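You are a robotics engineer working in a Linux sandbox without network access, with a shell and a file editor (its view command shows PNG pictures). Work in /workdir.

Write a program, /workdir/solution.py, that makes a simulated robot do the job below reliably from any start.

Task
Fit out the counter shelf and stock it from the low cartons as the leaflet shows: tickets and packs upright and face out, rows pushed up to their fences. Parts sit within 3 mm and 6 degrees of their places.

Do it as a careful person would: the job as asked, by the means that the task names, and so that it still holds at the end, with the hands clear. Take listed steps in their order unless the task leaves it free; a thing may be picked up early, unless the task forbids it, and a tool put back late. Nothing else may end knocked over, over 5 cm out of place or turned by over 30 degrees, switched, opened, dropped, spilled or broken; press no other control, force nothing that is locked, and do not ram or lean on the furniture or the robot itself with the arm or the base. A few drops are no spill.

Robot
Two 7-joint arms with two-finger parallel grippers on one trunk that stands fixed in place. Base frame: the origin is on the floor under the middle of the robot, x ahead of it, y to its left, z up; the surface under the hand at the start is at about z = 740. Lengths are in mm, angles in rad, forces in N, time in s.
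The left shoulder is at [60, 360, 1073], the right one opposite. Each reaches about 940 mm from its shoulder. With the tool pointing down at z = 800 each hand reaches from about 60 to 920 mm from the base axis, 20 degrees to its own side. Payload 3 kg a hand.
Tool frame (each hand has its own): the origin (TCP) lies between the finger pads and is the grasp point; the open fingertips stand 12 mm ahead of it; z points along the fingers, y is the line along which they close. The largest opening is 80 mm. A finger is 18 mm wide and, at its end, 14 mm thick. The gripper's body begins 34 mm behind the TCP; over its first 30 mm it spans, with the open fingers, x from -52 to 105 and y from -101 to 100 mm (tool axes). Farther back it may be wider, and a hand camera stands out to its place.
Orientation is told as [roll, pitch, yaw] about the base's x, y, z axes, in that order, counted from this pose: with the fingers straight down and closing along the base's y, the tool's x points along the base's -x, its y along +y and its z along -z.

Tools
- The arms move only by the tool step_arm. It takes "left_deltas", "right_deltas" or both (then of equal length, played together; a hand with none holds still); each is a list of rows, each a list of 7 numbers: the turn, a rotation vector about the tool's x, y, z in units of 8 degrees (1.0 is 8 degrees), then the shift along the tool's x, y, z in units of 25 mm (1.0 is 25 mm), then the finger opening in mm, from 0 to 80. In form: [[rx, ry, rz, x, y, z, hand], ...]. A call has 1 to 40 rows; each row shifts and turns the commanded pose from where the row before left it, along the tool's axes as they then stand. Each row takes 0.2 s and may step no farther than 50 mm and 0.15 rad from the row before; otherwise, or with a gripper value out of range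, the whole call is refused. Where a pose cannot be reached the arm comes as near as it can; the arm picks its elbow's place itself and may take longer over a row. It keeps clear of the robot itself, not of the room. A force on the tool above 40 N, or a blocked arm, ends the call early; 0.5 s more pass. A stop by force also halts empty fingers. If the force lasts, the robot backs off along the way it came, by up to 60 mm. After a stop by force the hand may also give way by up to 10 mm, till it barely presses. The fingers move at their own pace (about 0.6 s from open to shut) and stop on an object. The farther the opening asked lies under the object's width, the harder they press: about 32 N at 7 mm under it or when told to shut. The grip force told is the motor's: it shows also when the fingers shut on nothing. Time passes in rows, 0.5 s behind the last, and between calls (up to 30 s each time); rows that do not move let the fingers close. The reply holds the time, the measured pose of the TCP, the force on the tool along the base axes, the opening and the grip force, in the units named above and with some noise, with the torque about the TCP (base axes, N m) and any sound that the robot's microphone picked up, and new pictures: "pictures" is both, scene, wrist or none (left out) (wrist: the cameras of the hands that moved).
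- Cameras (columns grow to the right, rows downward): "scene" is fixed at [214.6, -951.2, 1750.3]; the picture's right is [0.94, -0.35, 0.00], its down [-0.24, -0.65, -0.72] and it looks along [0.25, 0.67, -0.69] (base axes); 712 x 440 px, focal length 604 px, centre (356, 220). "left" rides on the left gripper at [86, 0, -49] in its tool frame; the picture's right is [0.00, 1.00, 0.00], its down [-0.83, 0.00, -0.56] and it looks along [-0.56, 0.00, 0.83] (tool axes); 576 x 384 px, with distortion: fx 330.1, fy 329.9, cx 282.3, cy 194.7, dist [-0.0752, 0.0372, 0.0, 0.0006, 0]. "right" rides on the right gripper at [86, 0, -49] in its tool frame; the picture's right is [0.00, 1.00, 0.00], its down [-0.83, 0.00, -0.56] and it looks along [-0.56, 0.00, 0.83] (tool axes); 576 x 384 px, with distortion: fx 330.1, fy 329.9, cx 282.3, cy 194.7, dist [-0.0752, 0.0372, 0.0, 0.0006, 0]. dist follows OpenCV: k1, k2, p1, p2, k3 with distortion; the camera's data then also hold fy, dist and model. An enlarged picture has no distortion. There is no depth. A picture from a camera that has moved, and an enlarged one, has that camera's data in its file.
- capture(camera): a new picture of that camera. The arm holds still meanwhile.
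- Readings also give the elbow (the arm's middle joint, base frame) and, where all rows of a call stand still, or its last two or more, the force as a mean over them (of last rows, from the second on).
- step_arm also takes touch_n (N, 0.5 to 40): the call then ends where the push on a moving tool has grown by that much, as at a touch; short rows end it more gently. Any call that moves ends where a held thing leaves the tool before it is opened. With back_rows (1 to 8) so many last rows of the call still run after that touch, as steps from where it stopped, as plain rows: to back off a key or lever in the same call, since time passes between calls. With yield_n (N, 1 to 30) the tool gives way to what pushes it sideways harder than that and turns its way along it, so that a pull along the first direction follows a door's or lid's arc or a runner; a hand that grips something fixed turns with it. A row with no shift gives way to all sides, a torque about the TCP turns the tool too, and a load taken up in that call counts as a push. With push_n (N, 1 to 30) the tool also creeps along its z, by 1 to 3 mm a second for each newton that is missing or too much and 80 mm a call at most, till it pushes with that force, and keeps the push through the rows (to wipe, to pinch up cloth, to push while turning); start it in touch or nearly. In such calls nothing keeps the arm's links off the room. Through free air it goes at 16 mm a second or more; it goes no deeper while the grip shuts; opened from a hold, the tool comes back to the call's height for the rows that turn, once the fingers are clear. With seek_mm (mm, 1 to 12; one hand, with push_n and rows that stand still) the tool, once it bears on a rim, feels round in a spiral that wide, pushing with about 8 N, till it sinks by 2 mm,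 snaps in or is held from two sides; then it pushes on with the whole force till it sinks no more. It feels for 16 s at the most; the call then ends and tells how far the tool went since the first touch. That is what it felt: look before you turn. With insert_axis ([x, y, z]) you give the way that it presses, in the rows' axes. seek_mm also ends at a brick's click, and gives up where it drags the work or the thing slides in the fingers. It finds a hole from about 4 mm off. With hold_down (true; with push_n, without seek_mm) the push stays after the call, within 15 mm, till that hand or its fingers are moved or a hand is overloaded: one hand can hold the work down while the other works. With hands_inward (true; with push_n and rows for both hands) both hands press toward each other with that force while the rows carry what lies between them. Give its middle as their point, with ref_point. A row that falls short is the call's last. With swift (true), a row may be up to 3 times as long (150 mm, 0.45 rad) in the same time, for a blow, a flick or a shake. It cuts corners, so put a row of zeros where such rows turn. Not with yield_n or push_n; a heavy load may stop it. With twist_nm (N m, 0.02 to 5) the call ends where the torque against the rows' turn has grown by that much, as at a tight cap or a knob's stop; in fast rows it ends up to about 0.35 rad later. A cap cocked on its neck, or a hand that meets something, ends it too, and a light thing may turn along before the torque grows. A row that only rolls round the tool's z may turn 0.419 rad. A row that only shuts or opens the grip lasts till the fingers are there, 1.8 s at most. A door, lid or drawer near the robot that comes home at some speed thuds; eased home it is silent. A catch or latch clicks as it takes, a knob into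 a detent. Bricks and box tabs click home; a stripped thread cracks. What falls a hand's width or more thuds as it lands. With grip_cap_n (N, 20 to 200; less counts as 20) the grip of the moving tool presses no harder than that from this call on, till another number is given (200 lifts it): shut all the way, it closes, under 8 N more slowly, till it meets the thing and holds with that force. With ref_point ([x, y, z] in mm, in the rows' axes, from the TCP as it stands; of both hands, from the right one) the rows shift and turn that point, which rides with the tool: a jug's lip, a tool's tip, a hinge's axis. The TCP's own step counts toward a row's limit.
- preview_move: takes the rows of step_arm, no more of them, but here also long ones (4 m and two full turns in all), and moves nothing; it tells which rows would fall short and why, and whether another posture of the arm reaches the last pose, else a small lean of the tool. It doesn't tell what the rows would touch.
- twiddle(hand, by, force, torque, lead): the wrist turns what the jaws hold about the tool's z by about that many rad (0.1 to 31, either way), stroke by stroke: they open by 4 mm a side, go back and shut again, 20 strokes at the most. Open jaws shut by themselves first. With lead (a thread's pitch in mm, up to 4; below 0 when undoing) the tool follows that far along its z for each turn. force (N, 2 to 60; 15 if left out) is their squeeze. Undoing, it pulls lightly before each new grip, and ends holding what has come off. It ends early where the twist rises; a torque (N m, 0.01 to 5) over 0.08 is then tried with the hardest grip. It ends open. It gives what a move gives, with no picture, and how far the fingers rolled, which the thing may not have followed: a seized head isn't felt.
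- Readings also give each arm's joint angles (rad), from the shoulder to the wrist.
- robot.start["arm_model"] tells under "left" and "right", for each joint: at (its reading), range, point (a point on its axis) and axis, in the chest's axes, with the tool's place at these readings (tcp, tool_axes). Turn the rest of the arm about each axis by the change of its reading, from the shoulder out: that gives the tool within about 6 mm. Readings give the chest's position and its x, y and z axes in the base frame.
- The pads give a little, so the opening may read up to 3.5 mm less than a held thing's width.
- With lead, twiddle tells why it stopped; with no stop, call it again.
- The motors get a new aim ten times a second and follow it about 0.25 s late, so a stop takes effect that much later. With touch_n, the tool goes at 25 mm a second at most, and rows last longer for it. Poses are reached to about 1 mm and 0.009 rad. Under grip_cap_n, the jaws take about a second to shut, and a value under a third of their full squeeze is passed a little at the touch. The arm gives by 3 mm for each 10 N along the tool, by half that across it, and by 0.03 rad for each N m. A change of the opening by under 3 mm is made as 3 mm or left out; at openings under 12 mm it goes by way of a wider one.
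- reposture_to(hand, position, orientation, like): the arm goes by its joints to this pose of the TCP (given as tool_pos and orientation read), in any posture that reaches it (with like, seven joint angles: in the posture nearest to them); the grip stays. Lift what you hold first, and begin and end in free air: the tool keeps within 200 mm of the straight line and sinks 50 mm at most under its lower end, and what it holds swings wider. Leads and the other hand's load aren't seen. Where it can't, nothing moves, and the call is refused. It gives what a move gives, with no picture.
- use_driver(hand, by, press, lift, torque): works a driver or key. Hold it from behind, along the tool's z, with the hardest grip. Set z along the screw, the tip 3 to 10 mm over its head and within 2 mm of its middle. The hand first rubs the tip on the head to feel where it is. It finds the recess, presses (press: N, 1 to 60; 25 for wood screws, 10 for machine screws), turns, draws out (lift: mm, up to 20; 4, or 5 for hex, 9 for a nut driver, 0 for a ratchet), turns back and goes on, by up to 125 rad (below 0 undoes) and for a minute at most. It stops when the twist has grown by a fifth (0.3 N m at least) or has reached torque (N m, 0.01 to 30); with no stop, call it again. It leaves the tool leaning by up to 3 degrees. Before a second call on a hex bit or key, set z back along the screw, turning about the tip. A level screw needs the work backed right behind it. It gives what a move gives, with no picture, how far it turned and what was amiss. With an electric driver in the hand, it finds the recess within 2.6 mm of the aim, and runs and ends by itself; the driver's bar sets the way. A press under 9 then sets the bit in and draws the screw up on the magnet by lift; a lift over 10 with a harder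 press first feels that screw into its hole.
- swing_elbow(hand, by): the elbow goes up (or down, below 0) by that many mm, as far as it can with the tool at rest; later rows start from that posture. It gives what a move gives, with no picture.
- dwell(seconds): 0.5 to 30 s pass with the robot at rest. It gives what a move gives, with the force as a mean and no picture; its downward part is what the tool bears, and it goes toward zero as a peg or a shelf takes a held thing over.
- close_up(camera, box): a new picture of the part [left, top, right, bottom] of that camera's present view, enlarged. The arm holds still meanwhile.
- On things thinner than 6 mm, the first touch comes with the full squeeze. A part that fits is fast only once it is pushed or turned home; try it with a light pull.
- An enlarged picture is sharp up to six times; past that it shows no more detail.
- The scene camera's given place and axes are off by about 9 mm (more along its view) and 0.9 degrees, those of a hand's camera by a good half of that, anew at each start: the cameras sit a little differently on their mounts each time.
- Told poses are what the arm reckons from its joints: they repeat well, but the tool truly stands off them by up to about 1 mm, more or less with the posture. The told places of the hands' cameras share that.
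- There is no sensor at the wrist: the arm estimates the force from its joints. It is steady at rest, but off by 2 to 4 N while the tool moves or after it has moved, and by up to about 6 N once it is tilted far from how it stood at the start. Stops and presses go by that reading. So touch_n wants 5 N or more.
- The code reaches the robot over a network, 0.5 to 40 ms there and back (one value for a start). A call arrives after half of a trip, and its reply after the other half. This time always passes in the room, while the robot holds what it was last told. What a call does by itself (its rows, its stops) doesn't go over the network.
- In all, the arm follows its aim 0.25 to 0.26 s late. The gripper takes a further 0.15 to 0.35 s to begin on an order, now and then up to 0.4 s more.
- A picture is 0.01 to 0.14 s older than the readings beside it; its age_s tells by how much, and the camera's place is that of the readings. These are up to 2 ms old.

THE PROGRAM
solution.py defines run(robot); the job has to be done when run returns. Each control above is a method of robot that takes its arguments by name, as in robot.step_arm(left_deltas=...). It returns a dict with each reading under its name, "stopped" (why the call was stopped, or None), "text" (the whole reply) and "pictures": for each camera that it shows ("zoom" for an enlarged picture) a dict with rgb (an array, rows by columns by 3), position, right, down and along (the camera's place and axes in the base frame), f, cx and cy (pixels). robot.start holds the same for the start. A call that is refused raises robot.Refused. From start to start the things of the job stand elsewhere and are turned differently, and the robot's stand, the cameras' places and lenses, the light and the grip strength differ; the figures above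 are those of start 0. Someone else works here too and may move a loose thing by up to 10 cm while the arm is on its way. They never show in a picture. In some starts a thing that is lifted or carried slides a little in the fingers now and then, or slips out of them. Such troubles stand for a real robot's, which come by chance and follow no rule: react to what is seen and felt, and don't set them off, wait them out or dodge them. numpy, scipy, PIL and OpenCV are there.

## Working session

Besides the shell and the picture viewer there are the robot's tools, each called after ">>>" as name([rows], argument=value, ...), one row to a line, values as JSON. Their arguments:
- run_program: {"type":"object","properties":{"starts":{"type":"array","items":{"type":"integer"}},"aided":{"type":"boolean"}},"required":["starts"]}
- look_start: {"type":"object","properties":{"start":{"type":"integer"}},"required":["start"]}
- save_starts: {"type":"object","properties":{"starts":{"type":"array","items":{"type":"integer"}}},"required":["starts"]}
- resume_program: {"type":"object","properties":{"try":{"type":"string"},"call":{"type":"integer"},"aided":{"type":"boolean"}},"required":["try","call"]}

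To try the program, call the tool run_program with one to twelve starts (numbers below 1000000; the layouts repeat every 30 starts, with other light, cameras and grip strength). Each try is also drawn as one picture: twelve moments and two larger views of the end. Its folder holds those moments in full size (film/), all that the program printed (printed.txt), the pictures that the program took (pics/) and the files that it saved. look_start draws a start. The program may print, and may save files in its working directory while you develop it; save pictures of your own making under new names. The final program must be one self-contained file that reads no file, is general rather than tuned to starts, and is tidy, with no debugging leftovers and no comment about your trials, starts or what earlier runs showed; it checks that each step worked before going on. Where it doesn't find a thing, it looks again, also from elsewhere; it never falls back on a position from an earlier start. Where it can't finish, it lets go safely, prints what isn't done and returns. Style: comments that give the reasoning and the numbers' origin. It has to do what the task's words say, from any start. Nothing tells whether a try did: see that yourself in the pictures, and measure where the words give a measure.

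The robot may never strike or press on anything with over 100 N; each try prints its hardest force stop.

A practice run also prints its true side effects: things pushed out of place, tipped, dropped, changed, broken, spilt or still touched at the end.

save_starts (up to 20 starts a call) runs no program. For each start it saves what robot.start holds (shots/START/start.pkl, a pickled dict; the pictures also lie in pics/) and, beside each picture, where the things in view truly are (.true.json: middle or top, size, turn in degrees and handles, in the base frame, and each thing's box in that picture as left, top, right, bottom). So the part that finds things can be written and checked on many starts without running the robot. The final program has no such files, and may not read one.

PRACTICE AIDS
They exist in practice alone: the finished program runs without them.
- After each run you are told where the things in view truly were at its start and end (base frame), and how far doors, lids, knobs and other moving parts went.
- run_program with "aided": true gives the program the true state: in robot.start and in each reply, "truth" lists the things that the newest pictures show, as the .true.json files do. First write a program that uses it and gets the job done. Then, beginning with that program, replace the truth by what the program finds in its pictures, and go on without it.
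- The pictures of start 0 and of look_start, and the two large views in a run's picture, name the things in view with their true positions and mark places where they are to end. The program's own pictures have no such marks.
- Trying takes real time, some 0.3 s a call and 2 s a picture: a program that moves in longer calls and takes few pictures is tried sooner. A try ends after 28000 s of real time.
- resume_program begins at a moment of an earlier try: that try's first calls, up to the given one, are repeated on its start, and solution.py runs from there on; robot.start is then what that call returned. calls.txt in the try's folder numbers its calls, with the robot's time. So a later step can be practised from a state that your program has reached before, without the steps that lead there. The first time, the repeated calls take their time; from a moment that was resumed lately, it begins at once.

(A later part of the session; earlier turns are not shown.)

```bash
cd /workdir; cat src/60_job.py
```

```text
# ---------------------------------------------------------------- the job

FENCE_X = -2.1             # midway between the front rail and the deck
RACK_X = -122.0            # about where the rack's middle is, from the shelf
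WIDE_GAP = 102.0           # room for a lying divider and two fingers, or to turn a lying ticket
SPARES = (5, 1, -2)        # mm beside the fingers: what is wished for, and what will do
ATTEMPTS, MOVES = 5, 20    # at most: tries of one step, and moves to stand one thing up

# A lavender pack is so tall that fingers cannot push it low enough: it would tip. So it is set
# down leaning back by this much, which makes room for the front finger, and rocks upright against
# the row as the fingers leave.
LEAN = np.radians(13)

# The leaflet's stages in their order. A step tells what goes where, in the shelf's frame.
STAGES = [[(DIVIDER, DECK_DEPTH / 2, y) for y in GROOVES],
          [(kind, FENCE_X, y) for kind, y in zip((LONG_FENCE, SHORT_FENCE, LONG_FENCE), LANES)],
          [(kind, HOLDER_X, y) for kind, y in zip(TICKETS, LANES)],
          *([(kind, (i + 0.5) * kind.thickness, y) for i in range(count)]
            for kind, y, count in zip(PACKS, LANES, (3, 3, 4)))]
STEPS = sum(STAGES, [])

# A thing that was seen to stand. Only the best sightings of a kind are sure; the others are
# kept in case one of those proves wrong.
Thing = namedtuple("Thing", "kind frame sure")


class Stray:
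    """A thing that fell: where it last was, and how the moves to stand it up have gone."""

    def __init__(self, kind, frame):
        self.kind, self.frame = kind, frame
        self.moves = self.failures = 0
        self.tried = Counter()


def seat_of(kind, x, y, side=1):
    """A thing's place, in the shelf's frame. A divider may go in either way round."""
    return Frame.at(x, y, kind.height - SEAT_DEPTH * (not kind.is_pack), side * np.pi / 2 * (kind is DIVIDER))


def overlaps(kind, frame, other):
    """Whether the other frame lies so near a thing that it cannot be that of a second one."""
    return np.all(abs(frame.inverse()(other.origin)[:2]) < (kind.thickness / 2 + 12, kind.length / 2))


class Job:
    def __init__(self, robot):
        self.robot = robot
        self.arms = [Arm(robot, "left"), Arm(robot, "right")]
        self.shelf = Frame.at(500, 40, DECK_Z)
        self.active, self.parked = None, set()
        self.standing = []       # things that wait to be taken
        self.placed = {}         # seat: the kind there, and its frame in the shelf's
        self.strays = []         # things that fell and are not stood up yet
        self.homes = {}          # kind: where the last one was taken from
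        self.rack = None         # the rack's middle, at its floor
        self.rack_place = None   # where that was at first

    # ---- sharing the room between the arms

    def use(self, arm):
        """Sends the other arm out of the way, to its own side and with its elbow up."""
        for other in self.arms:
            if other is not arm and other not in self.parked:
                aside = hand(400, other.side * 620, 1050, -other.side * 0.8)
                try:
                    other.move(*other.way_to(aside, 950))
                except Trouble:      # it cannot rise straight up from where it is
                    other.move(aside)
                other.take_posture(ELBOW_UP)
                self.parked.add(other)
        self.parked.discard(arm)
        self.active = arm
        return arm

    def nearest(self, *places):
        return min(self.arms, key=lambda arm: max(map(arm.stretch, places)))

    def worker(self, place):
        """The nearer arm, unless the place is too close under its shoulder."""
        return min(self.arms, key=lambda arm: max(arm.stretch(place), REACH * (arm.stretch(place) < NEAR)))

    def choose_grip(self, kind, frame, goal):
        """The arm and grip for a thing. A plate is taken off its middle, so that the camera sees
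        past its end; a pack only where the arm would not reach it or its goal otherwise."""
        if kind.is_pack:
            first = self.nearest(goal if self.between_cartons(frame) else frame)
            alongs = np.array([0, 0.25, -0.25]) * kind.length
        else:
            first, alongs = self.nearest(frame, goal), [max(0, kind.length / 2 - 60)]

        def drawbacks(way):
            arm, grip = way
            return not arm.reaches(frame @ grip), arm is not first, not arm.reaches(goal @ grip)

        return min(((arm, grip_on(arm, kind, along)) for along in alongs for arm in self.arms),
                   key=drawbacks)

    # ---- finding things

    def between_cartons(self, frame):
        return abs(self.shelf.inverse()(frame.origin)[1]) < SHELF_HALF

    def on_shelf(self, frame):
        return self.between_cartons(frame) and self.shelf.inverse()(frame.origin)[0] > -40

    def missing(self, kind):
        return sum(other is kind and (x, y) not in self.placed for other, x, y in STEPS)

    def boxes(self):
        """Boxes round all loose things whose places are known."""
        return [*(kind.box(frame) for kind, frame, sure in self.standing if sure),
                *(kind.box(self.shelf @ seat) for kind, seat in self.placed.values())]

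    def forget(self, kind, frame):
        """Drops all sightings within a thing's outline."""
        self.standing = [thing for thing in self.standing if not overlaps(kind, frame, thing.frame)]

    def survey(self, packs, shift):
        """Notes roughly where all packs or all plates stand, from high above the cartons or the rack."""
        found, pictures = {kind: [] for kind in KINDS if kind.is_pack == packs and self.missing(kind)}, []
        for x, y in ((40, 370), (40, -350)) if packs else ((-135, 100), (-135, -80)):
            middle = self.shelf @ Frame([x + shift[0], y + shift[1], 0])
            arm = self.use(self.nearest(middle))
            picture = arm.look_down(middle.at_height(1150 if packs else 1100).origin,
                                    0 if packs else arm.side * np.pi / 2)
            pictures.append(picture)
            for kind in found:
                if packs:
                    seen = vetted(picture, kind, middle.at_height(CARTON_Z + kind.height), (290, 130), 0.45, 4)
                    found[kind] += [(score, frame) for score, frame in seen
                                    if score > 1 and not self.between_cartons(frame)]
                else:       # from this far a true plate may fail its vetting, so good matches are kept too
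                    seen = vetted(picture, kind, middle.at_height(RACK_Z + kind.height), (110, 230), 0.15, 10)
                    found[kind] += [(score, frame) for score, frame in seen[:5]
                                    if score > 0.2 and not self.on_shelf(frame)]
        self.standing = [thing for thing in self.standing if thing.kind.is_pack and self.between_cartons(thing.frame)]
        for kind, seen in found.items():
            frames = []
            for _, frame in sorted(seen, key=lambda sighting: -sighting[0]):
                if not any(overlaps(kind, other, frame) for other in frames):
                    frames.append(frame)
            count = self.missing(kind) - sum(thing.kind is kind for thing in self.strays + self.standing)
            self.standing += [Thing(kind, frame, rank < count) for rank, frame in enumerate(frames)]
        if not packs:
            self.rack = find_rack(pictures, self.rack, self.boxes())
            self.rack_place = self.rack_place or self.rack
        surveyed(self)

    def pick(self, kind, frame, goal):
        """Measures the thing that was seen here and takes it; returns the arm, or None if it is gone."""
        arm = None
        while frame:
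            chosen, grip = self.choose_grip(kind, frame, goal)
            if chosen is arm:
                self.forget(kind, frame)
                if not self.on_shelf(frame):
                    self.homes[kind] = frame
                take(arm, kind, frame, grip)
                return arm
            arm = self.use(chosen)
            frame = inspect(arm, kind, frame)
        return None

    def fetch(self, kind, spot):
        """Finds a thing of this kind and takes it; returns the arm that holds it."""
        goal, gone = self.shelf @ spot, []

        def order(thing):
            # The front of a lane is the easiest to reach, so it gets the packs from farthest away.
            if kind.is_pack:
                return not thing.sure, not self.on_shelf(thing.frame), -self.nearest(thing.frame).stretch(goal)
            return not thing.sure, abs(thing.frame.origin[1] - goal.origin[1]) * (self.missing(kind) > 1)

        if (self.missing(kind) <= sum(stray.kind is kind for stray in self.strays)
                and not any(thing.kind is kind and thing.sure for thing in self.standing)):
            raise Trouble("it has fallen and could not be stood up")
        for shift in (None, (0, 0), (-70, 70), (70, -70)):
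            if shift:
                self.survey(kind.is_pack, shift)
            for thing in sorted((thing for thing in self.standing if thing.kind is kind), key=order):
                self.standing.remove(thing)
                arm = self.pick(kind, thing.frame, goal)
                if arm:
                    return arm
                gone.append(thing.frame)
        if not gone:
            raise Trouble("it was not found")
        self.homes[kind] = gone[0]
        raise Astray("it no longer stands where it was", kind, gone[0])

    # ---- things that fell

    def note_rack(self, rack):
        """If the rack has shifted, its slots and what stands in them have too."""
        before, self.rack = self.rack, rack

        def followed(kind, frame):
            x, y, _ = before.inverse()(frame.origin)
            slot = self.rack @ Frame([RACK_SLOTS[abs(RACK_SLOTS - x).argmin()], y, kind.height])
            stays = kind.is_pack or self.on_shelf(frame) or np.linalg.norm(slot.origin - frame.origin) < 3
            return frame if stays else slot

        self.standing = [Thing(kind, followed(kind, frame), sure) for kind, frame, sure in self.standing]
        self.homes = {kind: followed(kind, frame) for kind, frame in self.homes.items()}

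    def search(self, kind, last):
        """The frame of a stray thing, looked for where it last was and then all round there."""
        for shift in ((0, 0), (150, 0), (0, 170), (0, -170), (-150, 0)):
            near = last.shifted([*shift, 0])
            for _ in range(2):
                pictures = look_round(self.use(self.worker(near)), near)
                if not kind.is_pack:
                    self.note_rack(find_rack(pictures, self.rack, self.boxes()))
                frame = locate(pictures, kind, near, self.boxes())
                if not frame:
                    break
                middle = kind.middle(frame).origin
                if np.linalg.norm((middle - near.origin)[:2]) < 70:
                    return frame
                near = Frame(middle, last.axes)
        return None

    def free_spot(self, arm, kind):
        """A place for a pack on the rack, which is empty by now."""
        spots = [arm.shelf @ Frame.at(RACK_X, arm.side * y, kind.height + RAILS_Z - DECK_Z, arm.side * np.pi / 2)
                 for y in (150, 90, 30, -30, -90, -150, 210, -210)]
        return min(spots, key=lambda spot: (depth_in(spot([[0, 0, -40]]), self.boxes()),
                                            not arm.reaches(spot @ grip_on(arm, kind, HANDS_APART / 2))))

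    def set_aside(self, thing):
        """Moves a pack out of its carton."""
        kind, frame, _ = thing
        self.standing.remove(thing)
        arm = self.pick(kind, frame, frame)
        if not arm:
            raise Astray("it no longer stands where it was", kind, frame)
        spot = self.free_spot(arm, kind)
        stand(arm, spot, 0)
        self.standing.append(Thing(kind, spot, True))

    def clear_out(self, carton, reach):
        """Sets aside the packs within this reach along a carton, the tallest first; returns whether
        there were any."""
        def inside(things):
            return [thing for thing in things if np.all(abs(carton.inverse()(thing.frame.origin)[:2]) < (80, reach))]

        def waiting():
            return inside(thing for thing in self.standing if thing.sure)

        others = waiting()
        for thing in others:         # the fall may have shifted them, or tipped them over as well
            self.standing.remove(thing)
            frame = inspect(self.use(self.worker(thing.frame)), thing.kind, thing.frame)
            if frame:
                self.standing.append(Thing(thing.kind, frame, True))
            else:
                self.strays.append(Stray(thing.kind, thing.frame))
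        for stray in inside(self.strays):
            if not stray.moves:
                others.append(stray)
                self.recover(stray)
        for _ in range(2 * len(others)):
            thing = max(waiting(), key=lambda thing: (thing.kind is LAVENDER, thing.kind.length), default=None)
            if thing and not self.make_room(thing):
                self.set_aside(thing)
        return bool(others)

    def obstacles(self, carton=None):
        """The boxes that fingers must keep out of."""
        walls = [(carton @ Frame([x * 79, y * 159, 0]), (82 - 79 * abs(x), 162 - 159 * abs(y), 2))
                 for x, y in ((1, 0), (-1, 0), (0, 1), (0, -1)) if carton]
        floors = [(Frame(), (2000, 2000, BENCH_Z)), (self.rack.at_height(0), (*RACK_HALF, RAILS_Z)),
                  (self.shelf.at_height(0), (-LEDGE_X, SHELF_HALF, RAILS_Z)), *fittings(self.shelf),
                  (self.shelf @ Frame([DECK_DEPTH / 2, 0, -10]), (DECK_DEPTH / 2, SHELF_HALF, 10))]
        return [*self.boxes(), back_wall(self.shelf), *walls,
                *((frame.shifted(-GIVE * UP), half) for frame, half in floors)]

    def pass_back(self, stray, frame, carton=None):
        """Takes a lying thing by its top and foot, if there is room, and passes it to the other hand.
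        After a miss the fingers come down a little to one side."""
        kind, arms = stray.kind, sorted(self.arms, key=lambda arm: arm.stretch(frame))
        for spare in SPARES:
            way = edge_grip(arms, kind, frame, self.obstacles(carton), spare)
            if way:
                giver, grip = way
                taker = arms[giver is arms[0]]
                take_flat(self.use(giver), kind, frame, grip.shifted([0, wrap(3 * stray.failures, 9), 0]))
                self.parked.clear()
                hand_over(giver, taker, self.free_spot(taker, kind) if kind.is_pack else self.homes[kind])
                self.use(taker).move((taker.load.home @ taker.load.grip).at_height(VIEWS_Z), pace=CARRY_PACE)
                taker.take_posture(ELBOW_UP)
                return True
        return False

    def right_pack(self, kind, frame, stray):
        """One move toward standing a pack up."""
< truncated lines 300-430 >
... arm = self.use(self.worker(frame))
        guess = Frame.at(*frame.origin, heading(frame))
        frame = inspect(arm, kind, guess, (10, 25))
        if not frame or abs(guess.inverse()(frame.origin)[0]) > 5 + kind.thickness / 4:
            return False
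        if kind.is_pack:
            floors = np.array([CARTON_Z, RAILS_Z, DECK_Z] if self.between_cartons(frame) else [CARTON_Z])
            frame = frame.at_height(min(floors + kind.height, key=lambda z: abs(z - 2 - frame.origin[2])))
        else:
            frame = frame.shifted(gauge(arm, kind, frame)[1] * UP)
        self.forget(kind, frame)
        self.standing.insert(0, Thing(kind, frame, True))
        return True

    def fell_into_slot(self, kind, last):
        """Whether a plate stands in the slot that it was over, of the rack or of the shelf."""
        slots = [self.homes[kind], *(self.shelf @ seat_of(*step) for step in STEPS if step[0] is kind)]
        return any(overlaps(kind, slot, last) and self.stands_again(kind, slot) for slot in slots)

    def neighbour(self, kind, frame):
        """The gap between a thing's top and the nearest thing that stands beside it, and that thing."""
        beside = [(abs(thing.frame.inverse()(frame.origin)), thing) for thing in self.standing
                  if thing.sure and thing.frame is not frame]
        return min(((x - (kind.thickness + thing.kind.thickness) / 2, thing) for (x, y, _), thing in beside
                    if y < (kind.length + thing.kind.length) / 2), key=lambda pair: pair[0], default=(np.inf, None))

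    def propped(self, kind, frame):
        """A thing that leans on its neighbour is half hidden, and may seem to stand upright. A plate
        cannot do that there; a pack can, but is then about 4 mm lower than it is over its edge."""
        gap, other = self.neighbour(kind, frame)
        if abs(lean_of(frame)) > 0.3 or gap > 8:
            return frame
        if not kind.is_pack:
            lean = -0.5 * np.sign(frame.inverse()(self.homes[kind].origin)[0])
            return Frame.at(*frame.origin[:2], RACK_Z + kind.height * np.cos(lean), heading(frame), lean)
        side = np.sign(frame.inverse()(other.frame.origin)[0])
        high = press(self.active, kind, frame([-6 * side, 0, 2]), heading(frame))
        log('PROPPED', high - CARTON_Z - kind.height)
        return Frame.at(*frame.origin, heading(frame), 0.38 * side * (high > CARTON_Z + kind.height + 1))

    def make_room(self, thing):
        """Makes room for a finger beside a pack, if that is needed; returns whether it was. A taller
        neighbour is set aside, and from any other the pack is drawn away by its end."""
        kind, frame, _ = thing
        gap, other = self.neighbour(kind, frame)
        log('GAP', gap, other and other.kind.name)
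        taller = other.kind.height - kind.height if other else 0
        if gap > np.interp(taller, [-20, 0, 20], [-5, 25, 27.5]):      # a finger widens upward
            return False
        if taller > 10:
            self.set_aside(other)
        else:
            x, y, _ = frame.inverse()(other.frame.origin)
            along = np.clip(y - np.copysign(other.kind.length / 2 - 3, y), -kind.length / 3, kind.length / 3)
            shift = -np.sign(x) * (28 - gap) * frame.axes[:, 0]
            slide(self.use(self.worker(frame)), kind, frame, along, shift)
            self.standing[self.standing.index(thing)] = Thing(kind, frame.shifted(shift), True)
        return True

    def recover(self, stray):
        """Stands a stray thing up, so that it can be taken as before. One that there is no room for
        stays stray, and gets another try when its neighbours are gone."""
        kind = stray.kind
        while stray in self.strays and stray.moves < MOVES:
            stray.moves += 1
            if not kind.is_pack and self.fell_into_slot(kind, stray.frame):
                return self.strays.remove(stray)
            frame = self.search(kind, stray.frame)
            if not frame:
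                stray.moves += MOVES // 5
                raise Trouble("it is lost")
            frame = self.propped(kind, frame)
            stray.frame = kind.middle(frame)
            if abs(lean_of(frame)) < 0.17 and self.stands_again(kind, frame):
                self.strays.remove(stray)
                if kind.is_pack:
                    self.make_room(self.standing[0])
                return
            if kind.is_pack:
                self.right_pack(kind, frame, stray)
            elif self.can_wait(kind, frame) or not self.right_plate(kind, frame, stray):
                return
            for arm in self.arms:
                if arm.load:
                    stray.frame = arm.load.home
                    put_back(self.use(arm))
            stray.failures = 0

    # ---- dividers, fences and tickets

    def fit(self, kind, x, y):
        if (x, y) not in self.placed:
            arm = self.fetch(kind, seat_of(kind, x, y, 0))
            seat = seat_of(kind, x, y, arm.side)
            if kind in TICKETS:
                # Tickets stand near the bench's edge; they leave it before they are lifted high.
                inward = max(0, RACK_X - self.shelf.inverse()(arm.pose.origin)[0])
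                arm.move(arm.pose.shifted(SAG * UP), arm.pose.shifted([inward, 0, SAG]), pace=CARRY_PACE)
            # A divider ends at the back wall, so it comes down past the wall a little in front of it.
            hover = seat.shifted([-6.0 if kind is DIVIDER else 0, 0, SEAT_DEPTH + SAG])
            carry(arm, arm.shelf @ hover)
            if arm.feel(arm.shelf @ hover @ arm.load.grip, touch_n=8):
                raise Trouble("something is in the way of its slot")
            boxes = [other.box(arm.shelf @ place) for other, place in [*self.placed.values(), (kind, hover)]]
            place = shelf_in(arm.look(), boxes) @ seat
            held(arm, kind, 'carried')
            if not slot_in(arm, place, 2):
                raise Trouble("it did not go into its slot")
            let_go(arm)
            self.placed[x, y] = kind, seat
        self.straighten(*self.placed[x, y])

    def straighten(self, kind, seat):
        """A slot has play, and a plate that is let go may tip over to one side of it."""
        arm = self.use(self.worker(self.shelf @ seat))
        place = arm.shelf @ seat
        for attempt in range(8):
            lean, high = gauge(arm, kind, place)
            if abs(high) > 6 or abs(lean) > 7.5:      # the lowest rim is 9 mm up; the play is under 6 mm
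                raise Astray("it does not sit in its slot", kind, place)
            if abs(lean) < 2.7 + 0.1 * attempt:
                return
            nudge(arm, kind, place, lean)
        raise Trouble("it leans in its slot")

    # ---- packs

    def check_row(self, arm, kind, seats):
        """Checks that packs stand at these seats; returns how far back from its seat the last is."""
        offsets = []
        for i, seat in enumerate(reversed(seats)):
            place = arm.shelf @ seat
            if i % 2 == 0:       # a picture is sure to show two of them
                picture = arm.look_down(place.origin + VIEW_HEIGHT * UP)
            score, seen = sightings(picture, kind, place, (kind.thickness / 3, 8), 0.08)[0]
            off = place.inverse() @ seen
            log('row', arm.robot.n, round(score, 2), off.origin, round(np.degrees(off.yaw), 1))
            if score < 0.22 or abs(off.yaw) > 0.2:
                raise Astray("it does not stand in its row", kind, place)
            offsets.append(off.origin[0])
        lane(arm, kind)
        return offsets[0]

    def push(self, kind, seat, gap):
        """Pushes a pack up to its seat from behind, with the fingers spread and as low as the
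        gripper's body allows. The hand leans back a little, so that only the tips touch."""
        back, y = seat.origin[0] + kind.thickness / 2, seat.origin[1]
        arm = self.use(self.nearest(self.shelf @ seat))
        low, behind = kind.height - 43, back + gap + 4
        lean = 0.06 if arm.excess(arm.shelf @ hand(behind + 11, y, 100, 0, 0.14)) else 0.14

        def tips(x, z):
            return arm.shelf @ hand(x, y, z, 0, lean) @ Frame([-9, 0, -TIP])

        arm.opening = 0.4 * kind.length
        way = [tips(behind, low)]
        if behind > DECK_DEPTH - 24:
            # Too near the back wall for the fingers: they make room while they go down.
            behind = max(behind - 2, DECK_DEPTH - 23)
            way = [tips(behind, kind.height - 16), tips(DECK_DEPTH - 26, min(kind.height - 22, WALL_HEIGHT + 3)),
                   tips(DECK_DEPTH - 28, low)]
        arm.move(*arm.way_to(tips(behind, kind.height + 20)))
        if arm.feel(*way, touch_n=8) and arm.pose.origin[2] > way[-1].origin[2] + 6:
            raise Trouble("the fingers did not get behind the row")
        arm.feel(tips(back + 0.3, low), pace=3, touch_n=8)
        log('pushed', arm.pose.origin - tips(back, low).origin)
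        arm.move(arm.pose.shifted([3, 0, 2]), arm.pose.shifted([6, 0, 58]), pace=12)

    def stock(self, kind, x, y):
        seat = Frame([x, y, kind.height])
        row = sorted(key for key, (other, _) in self.placed.items() if other is kind and key[0] < x)
        if len(row) < x // kind.thickness:
            raise Trouble("a pack in front of it is missing")
        if (x, y) not in self.placed:
            slack = self.placed[row[-1]][1].origin[0] - row[-1][0] if row else 0
            spot = seat.shifted([slack + FINGER_GAP if row else 0, 0, 0])
            leant = seat.shifted([0.3 * len(row), 0, 0]) @ leaning(kind, LEAN)
            leans = kind is LAVENDER and bool(row)
            arm = self.fetch(kind, leant.shifted([slack + 3, 0, 0]) if leans else spot)
            if not arm.reaches(self.shelf @ spot @ arm.load.grip) and kind is not LAVENDER:
                # Too far for this arm: the other takes over from the right lane, which is still empty.
                relay = arm.shelf @ Frame([kind.thickness / 2 + 8, LANES[2], kind.height])
                stand(arm, relay, 0)
                self.standing.append(Thing(kind, relay, True))
                arm = self.fetch(kind, spot)
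            if leans and not arm.excess(arm.shelf @ leant.shifted([slack + 3, 0, 0]) @ arm.load.grip):
                stand(arm, arm.shelf @ leant, 3, slack)
                self.close_up(kind, [*row, (x, y)])
            else:
                stand(arm, arm.shelf @ spot.shifted([0 if row else 0.5, 0, 0]), 3 if row else 5)
                self.placed[x, y] = kind, spot
        row.append((x, y))
        for _ in range(3):
            arm = self.use(self.active or self.nearest(self.shelf @ seat))
            gap = self.placed[x, y][1].origin[0] - x + self.check_row(arm, kind, [self.placed[key][1] for key in row])
            if gap < 2 or (kind is LAVENDER and len(row) < 4):
                return
            self.push(kind, seat, gap)
            self.close_up(kind, row)
        raise Trouble("its row is not pushed up to the fence")

    def close_up(self, kind, row):
        self.placed.update({key: (kind, Frame([*key, kind.height])) for key in row})

    # ---- carrying on after trouble

    def free_hands(self):
        """Puts back what a hand holds, and takes both arms out of the way."""
        for arm in sorted(self.arms, key=lambda arm: bool(arm.load)):
            if arm.load:
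                kind, home = arm.load.kind, arm.load.home
                put_back(self.use(arm))
                raise Astray("it was put back", kind, home)
            if arm not in self.parked:
                arm.opening = max(arm.opening, arm.width + 4 * (arm.read("grip_force") > 5))
                arm.feel(arm.within_reach(arm.pose.at_height(max(arm.pose.origin[2], CLEAR_Z))), pace=12)
        self.use(None)

    def attempt(self, action, stray=None):
        """Runs the action; returns what went wrong, or None. After trouble the hands are freed,
        and a thing that went astray is noted, unless it is the stray one that was being seen to."""
        problem = None
        for act in (action, *[self.free_hands] * 3):
            try:
                act()
                break
            except Astray as astray:
                log('ASTRAY', astray); print('\n', self.robot.n, astray.kind.name, astray, end=';')
                problem = problem or astray
                if not stray or stray.kind is not astray.kind:
                    stray = Stray(astray.kind, astray.frame)
                    self.strays.append(stray)
                stray.frame = astray.frame
                self.placed = {key: (kind, seat) for key, (kind, seat) in self.placed.items()
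                               if np.linalg.norm(self.shelf(seat.origin) - astray.frame.origin) > 8}
            except (Trouble, self.robot.Refused) as trouble:
                log('TROUBLE', trouble); 'stood up' in str(trouble) or print('', self.robot.n, trouble, end=';')
                problem = problem or trouble
        return problem

    def gather(self, kind):
        """Sees to the stray things of a kind, the least handled first, and again after trouble."""
        for _ in range(3):
            strays = [stray for stray in self.strays if stray.kind is kind]
            for stray in sorted(strays, key=lambda stray: stray.moves):
                stray.failures += bool(self.attempt(lambda: self.recover(stray), stray))
            if strays and not kind.is_pack and not any(stray in self.strays for stray in strays):
                self.attempt(self.return_rack)
            if not any(stray.failures and stray in self.strays for stray in strays):
                return

    def do(self, kind, x, y):
        """One step of the leaflet, tried again after trouble; returns what went wrong, or None."""
        for _ in range(ATTEMPTS):
            log('=====', kind.name, x, y)
            self.gather(kind)
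            problem = self.attempt(lambda: (self.stock if kind.is_pack else self.fit)(kind, x, y))
            if not problem:
                break
        return problem

    def begin(self):
        for arm in self.arms:
            calibrate(self.use(arm))
            self.shelf, self.rack = arm.shelf, (arm.shelf @ Frame([RACK_X, 0, 0])).at_height(RACK_Z)

    def run(self):
        problem = self.attempt(self.begin) and self.attempt(self.begin)
        problems = dict.fromkeys(STEPS, problem or "its turn did not come")
        for stage in [] if problem else STAGES:
            for step in stage + stage[:-1]:      # a second go, with the rest of the stage out of the way
                problems[step] = problems[step] and self.do(*step)
        self.attempt(lambda: self.use(None))
        for (kind, x, y), problem in problems.items():
            if problem or (x, y) not in self.placed:
                print(f"Not done: the {kind.name} at ({x:.0f}, {y:.0f}) on the shelf:",
                      problem or "it did not stay in its place")


def run(robot):
    Job(robot).run()
```

```bash
cd /workdir; cat dev/lg.sh; echo; cat dev/lg2.sh; echo; cat dev/debug.py; grep -n "LANE\|row \|pushed\|ASTRAY\|TROUBLE\|=====" runs/067_start1077/log.txt | tail -70
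```

```text
#!/bin/sh
# lg.sh RUN FROM TO
sed -n "/#$2 /,/#$3 /p" runs/$1/log.txt | grep -v "^way\|^SURVEY\|^=====\|0\.59[0-9]*, .*w[78][0-9.]*/80\|0\.6[0-9]*, .*w[78][0-9.]*/80" | sed 's/ t[0-9.]* / /; s/stopped in row \([0-9]*\) ([a-z ]*): the force on the tool changed.*/TOUCH\1/; s/; the commanded.*//; s/^   //; s/'"'"'//g; s/, /,/g' | cut -c1-${4:-150}

#!/bin/sh
dev/lg.sh $1 $2 $3 125 | sed 's/ g[0-9.]* / /; s/{touch_n: /T/; s/\[-\?0\.0[0-9]*,-\?0\.0[0-9]*,/[/' | grep -v "^row\|^LANE\|reposture"


# ---- development wrapper (not part of the final program)
import pickle as _pk, time as _tm
np.set_printoptions(precision=2, suppress=True, linewidth=200)
_LOG = []
def log(*a):
    if not _LOG: _LOG.append(open('log.txt', 'w'))
    print(*a, file=_LOG[0], flush=True)
class Spy:
    def __init__(s, robot):
        s.r = robot; s.start = robot.start; s.Refused = robot.Refused; s.n = 0; s.truths = []; s.truth = robot.start.get('truth')
    def __getattr__(s, name):
        f = getattr(s.r, name)
        def g(**k):
            r = f(**k); s.n += 1
            if r.get('truth'): s.truth = r['truth']
            if r.get('pictures'): s.truths = s.truths[-5:]+[r.get('truth') or []]
            if name == 'step_arm':
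                for h in ('left', 'right'):
                    if h + '_deltas' in k:
                        o = {a: b for a, b in k.items() if 'deltas' not in a}
                        extra = [l for l in r['text'].split('\n') if not l.startswith(('left_', 'right_', 'chest', 'clock', 'left joints', 'right joints', 'head', 'stops so'))]
                        log(f"   #{s.n} t{r['clock']} {h[0]} n{len(k[h+'_deltas'])} {r[h+'_tool_pos']} {r[h+'_orientation']} F{r[h+'_contact_force']} w{r[h+'_grip_width']}/{k[h+'_deltas'][-1][6]:.0f} g{r[h+'_grip_force']}", o or '', ' '.join(extra)[:230])
            else: log(f"   #{s.n} {name}", r.get(k.get('hand','')+'_joint angles'))
            return r
        return g
_look = Arm.look
def _look2(self):
    p = _look(self); keep(p); return p
def keep(p, data=None):
    a = p.arm
    data = dict(data or a.reply['pictures'][a.name]); data['rgb'] = cv2.imencode('.png', np.asarray(data['rgb'], np.uint8))[1]
    _pk.dump(dict(pic=data, arm=a.name, cast=a.cast, mount=a.mount, bleed=getattr(a, 'bleed', 0.2), shelf=a.shelf and (a.shelf.origin, a.shelf.axes), truth=a.robot.truth,
                  read={k: v for k, v in a.reply.items() if k not in ('pictures', 'text', 'truth')}), open(f'p{a.robot.n:03d}.pkl', 'wb'))
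Arm.look = _look2

_NAMES={'divider':'lane','long fence':'long','short fence':'short'}
def _true(arm, kind, near):
    nm=_NAMES.get(kind.name,kind.name.split()[0])
    T=[t for t in (arm.robot.truth or []) if t['name'].startswith(nm) and np.linalg.norm(t['centre']-near)<60]
    return min(T,key=lambda t:np.linalg.norm(t['centre']-near)) if T else None
def true_of(arm, kind, frame):
    c=frame([0,0,-kind.height/2]); t=_true(arm,kind,c)
    return t and f"err {c-t['centre']} yaw {t['yaw']+90} tilt {t['tilt']}"
def held(arm, kind, tag):
    f=arm.pose@arm.load.grip.inverse()@Frame([0,0,-kind.height/2]); t=_true(arm,kind,f.origin)
    log('HELD',tag,arm.robot.n,kind.name,t and f"{f.inverse()(t['centre'])} tilt {t['tilt']}")
def lane(arm, kind):
    log('LANE',[(x['name'][:3],arm.shelf.inverse()(x['centre']).round(1).tolist(),x['yaw'],x['tilt']) for x in arm.robot.truth or [] if x['name'][:4]==kind.name[:4] and abs(x['centre'][1]-arm.shelf.origin[1])<200])
def located(arm, kind, last, boxes, found):
    n=arm.robot.n; nm=_NAMES.get(kind.name,kind.name.split()[0])
    T={tuple(t['centre']):t for tr in arm.robot.truths[-5:] for t in tr if t['name'].startswith(nm)}
    T=[t for t in T.values() if t['tilt']>8 or all(np.linalg.norm(t['centre']-b[0].origin)>12 for b in boxes)]
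    t=min(T,key=lambda t:np.linalg.norm((t['centre']-last.origin)[:2])) if T else None
    if t and t['tilt']<8 and np.linalg.norm((t['centre']-last.origin)[:2])>150: t=None
    _pk.dump(dict(kind=kind.name,last=(last.origin,last.axes),boxes=[(f.origin,f.axes,h) for f,h in boxes],truth=t),open(f'loc{n:04d}.pk','wb'))
    s,f=found[0]; e=Rotation.from_matrix(f.axes).as_euler('ZXY',True)
    msg=f"  L{n} {s:.2f}/{found[1][0] if found[1:] else 0:.2f} {f.origin.round().astype(int)} {e.round().astype(int)} "+(f"err {(f.origin-t['centre']).round().astype(int)} y{t['yaw']+90:.0f} t{t['tilt']}" if t else '')
    log(msg); print(f' L{n}:t{t["tilt"] if t else None}'+('?' if not t or np.linalg.norm(f.origin-t['centre'])>9 else ''),end='')
_run=run
def run(robot): _run(Spy(robot))
def surveyed(job):
    T={tuple(t['centre']):t for tr in job.robot.truths[-2:] for t in tr}
    for k,f,s in job.standing:
        nm=_NAMES.get(k.name,k.name.split()[0]); c=f([0,0,-k.height/2])
        e=min((c-t['centre'] for t in T.values() if t['name'].startswith(nm)),key=np.linalg.norm,default=None)
        log('SURVEY',k.name,s,c,e)
463:===== travel pack 54.0 130.0
464:TROUBLE a pack in front of it is missing
465:===== travel pack 54.0 130.0
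466:TROUBLE a pack in front of it is missing
467:===== travel pack 90.0 130.0
468:TROUBLE a pack in front of it is missing
469:===== travel pack 90.0 130.0
470:TROUBLE a pack in front of it is missing
471:===== travel pack 90.0 130.0
472:TROUBLE a pack in front of it is missing
473:===== travel pack 90.0 130.0
474:TROUBLE a pack in front of it is missing
475:===== travel pack 90.0 130.0
476:TROUBLE a pack in front of it is missing
477:===== travel pack 54.0 130.0
478:TROUBLE a pack in front of it is missing
479:===== travel pack 54.0 130.0
480:TROUBLE a pack in front of it is missing
481:===== travel pack 54.0 130.0
482:TROUBLE a pack in front of it is missing
483:===== travel pack 54.0 130.0
484:TROUBLE a pack in front of it is missing
485:===== travel pack 54.0 130.0
486:TROUBLE a pack in front of it is missing
487:===== pocket pack 17.0 0.0
498:   #331 t683.1 r n10 [487.5, 49.6, 828.3] [0.002, 0.007, 1.566] F[0.3, -0.5, -1.6] w33.7/0 g18.7 {'touch_n': 5.5} stopped in row 10 (right hand): the force on the tool changed by as much as was asked; the commanded pose now lies on the row's line, as far along as the tool got
504:row 335 0.33 [0.88 1.12 0.  ] -0.2
505:LANE []
506:===== pocket pack 51.0 0.0
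519:   #347 t717.9 l n10 [534.6, 49.9, 827.8] [0.003, -0.002, -1.568] F[0.0, 0.2, 0.4] w33.7/0 g18.6 {'touch_n': 5.5} stopped in row 10 (left hand): the force on the tool changed by as much as was asked; the commanded pose now lies on the row's line, as far along as the tool got
525:row 351 0.49 [ 0.38 -0.13  0.  ] -0.1
526:row 351 0.55 [1.61 0.11 0.  ] 0.3
527:LANE [('poc', [68.5, -0.5, 33.1], -90.0, 0)]
531:pushed [0.37 0.53 0.08]
535:row 357 0.41 [0.28 0.11 0.  ] -0.2
536:row 357 0.48 [ 0.98 -0.01  0.  ] 0.2
537:LANE [('poc', [52.5, -0.5, 33.1], -90.0, 0)]
538:===== pocket pack 85.0 0.0
549:   #367 t765.7 l n10 [569.4, 50.8, 827.3] [-0.002, 0.002, -1.565] F[-0.4, 1.2, 0.4] w33.7/0 g17.9 {'touch_n': 5.5} stopped in row 10 (left hand): the force on the tool changed by as much as was asked; the commanded pose now lies on the row's line, as far along as the tool got
555:row 371 0.45 [0.48 0.28 0.  ] 0.2
556:row 371 0.52 [ 1.23 -0.07  0.  ] -0.0
559:row 373 0.42 [0.33 0.2  0.  ] -0.1
560:LANE [('poc', [52.5, -0.5, 33.1], -90.0, 0), ('poc', [102.5, 0.4, 33.1], -90.0, 0)]
564:pushed [ 0.4  -0.02  0.57]
568:row 379 0.46 [0.4  0.26 0.  ] -0.3
569:row 379 0.51 [ 1.06 -0.02  0.  ] 0.0
572:row 381 0.46 [0.38 0.03 0.  ] -0.0
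573:LANE [('poc', [52.5, -0.5, 33.1], -90.0, 0), ('poc', [86.5, -0.5, 33.1], -90.0, 0)]
574:===== lavender pack 15.0 -130.0
585:   #391 t818.5 l n10 [483.0, -80.5, 845.8] [0.0, 0.002, -1.567] F[-0.7, 0.1, 0.3] w29.8/0 g18.5 {'touch_n': 5.5} stopped in row 9 (left hand): the force on the tool changed by as much as was asked; the commanded pose now lies on the row's line, as far along as the tool got
591:row 395 0.41 [1.06 0.53 0.  ] -0.0
592:LANE [('lav', [17.2, -130.4, 43.1], -90.0, 0)]
593:===== lavender pack 45.0 -130.0
604:   #405 t856.1 l n10 [530.8, -80.2, 845.4] [-0.227, 0.0, -1.567] F[1.2, -0.1, 0.1] w29.8/0 g18.3 {'touch_n': 5.5} stopped in row 10 (left hand): the force on the tool changed by as much as was asked; the commanded pose now lies on the row's line, as far along as the tool got
610:row 409 0.44 [0.35 0.56 0.  ] -0.3
611:row 409 0.42 [1.39 0.55 0.  ] -0.7
612:LANE [('lav', [16.2, -130.4, 43.1], -90.0, 0), ('lav', [46.2, -129.5, 43.1], -90.0, 0)]
613:===== lavender pack 75.0 -130.0
626:   #421 t895.2 r n10 [561.5, -80.8, 846.2] [0.223, 0.0, 1.565] F[1.2, 0.6, -2.0] w29.8/0 g19.6 {'touch_n': 5.5} stopped in row 10 (right hand): the force on the tool changed by as much as was asked; the commanded pose now lies on the row's line, as far along as the tool got
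632:row 425 0.37 [ 0.54 -0.36  0.  ] -0.2
633:row 425 0.35 [1.45 1.91 0.  ] -0.4
636:row 427 0.31 [0.62 1.62 0.  ] -0.2
637:LANE [('lav', [14.8, -130.2, 42.5], -90.0, 0), ('lav', [44.7, -129.0, 42.5], -90.0, 0)]
638:===== lavender pack 105.0 -130.0
649:   #437 t927.1 r n9 [592.6, -80.6, 847.2] [0.223, -0.002, 1.567] F[0.3, 1.3, -0.7] w29.8/0 g18.4 {'touch_n': 5.5} stopped in row 9 (right hand): the force on the tool changed by as much as was asked; the commanded pose now lies on the row's line, as far along as the tool got
655:row 441 0.39 [ 1.76 -0.81  0.  ] -0.1
656:row 441 0.36 [2.19 0.02 0.  ] -0.8
659:row 443 0.37 [0.93 1.76 0.  ] -0.4
660:row 443 0.4 [1.97 1.45 0.  ] -0.7
661:LANE [('lav', [15.8, -130.2, 42.5], -90.0, 0), ('lav', [45.7, -129.0, 42.5], -90.0, 0)]
```

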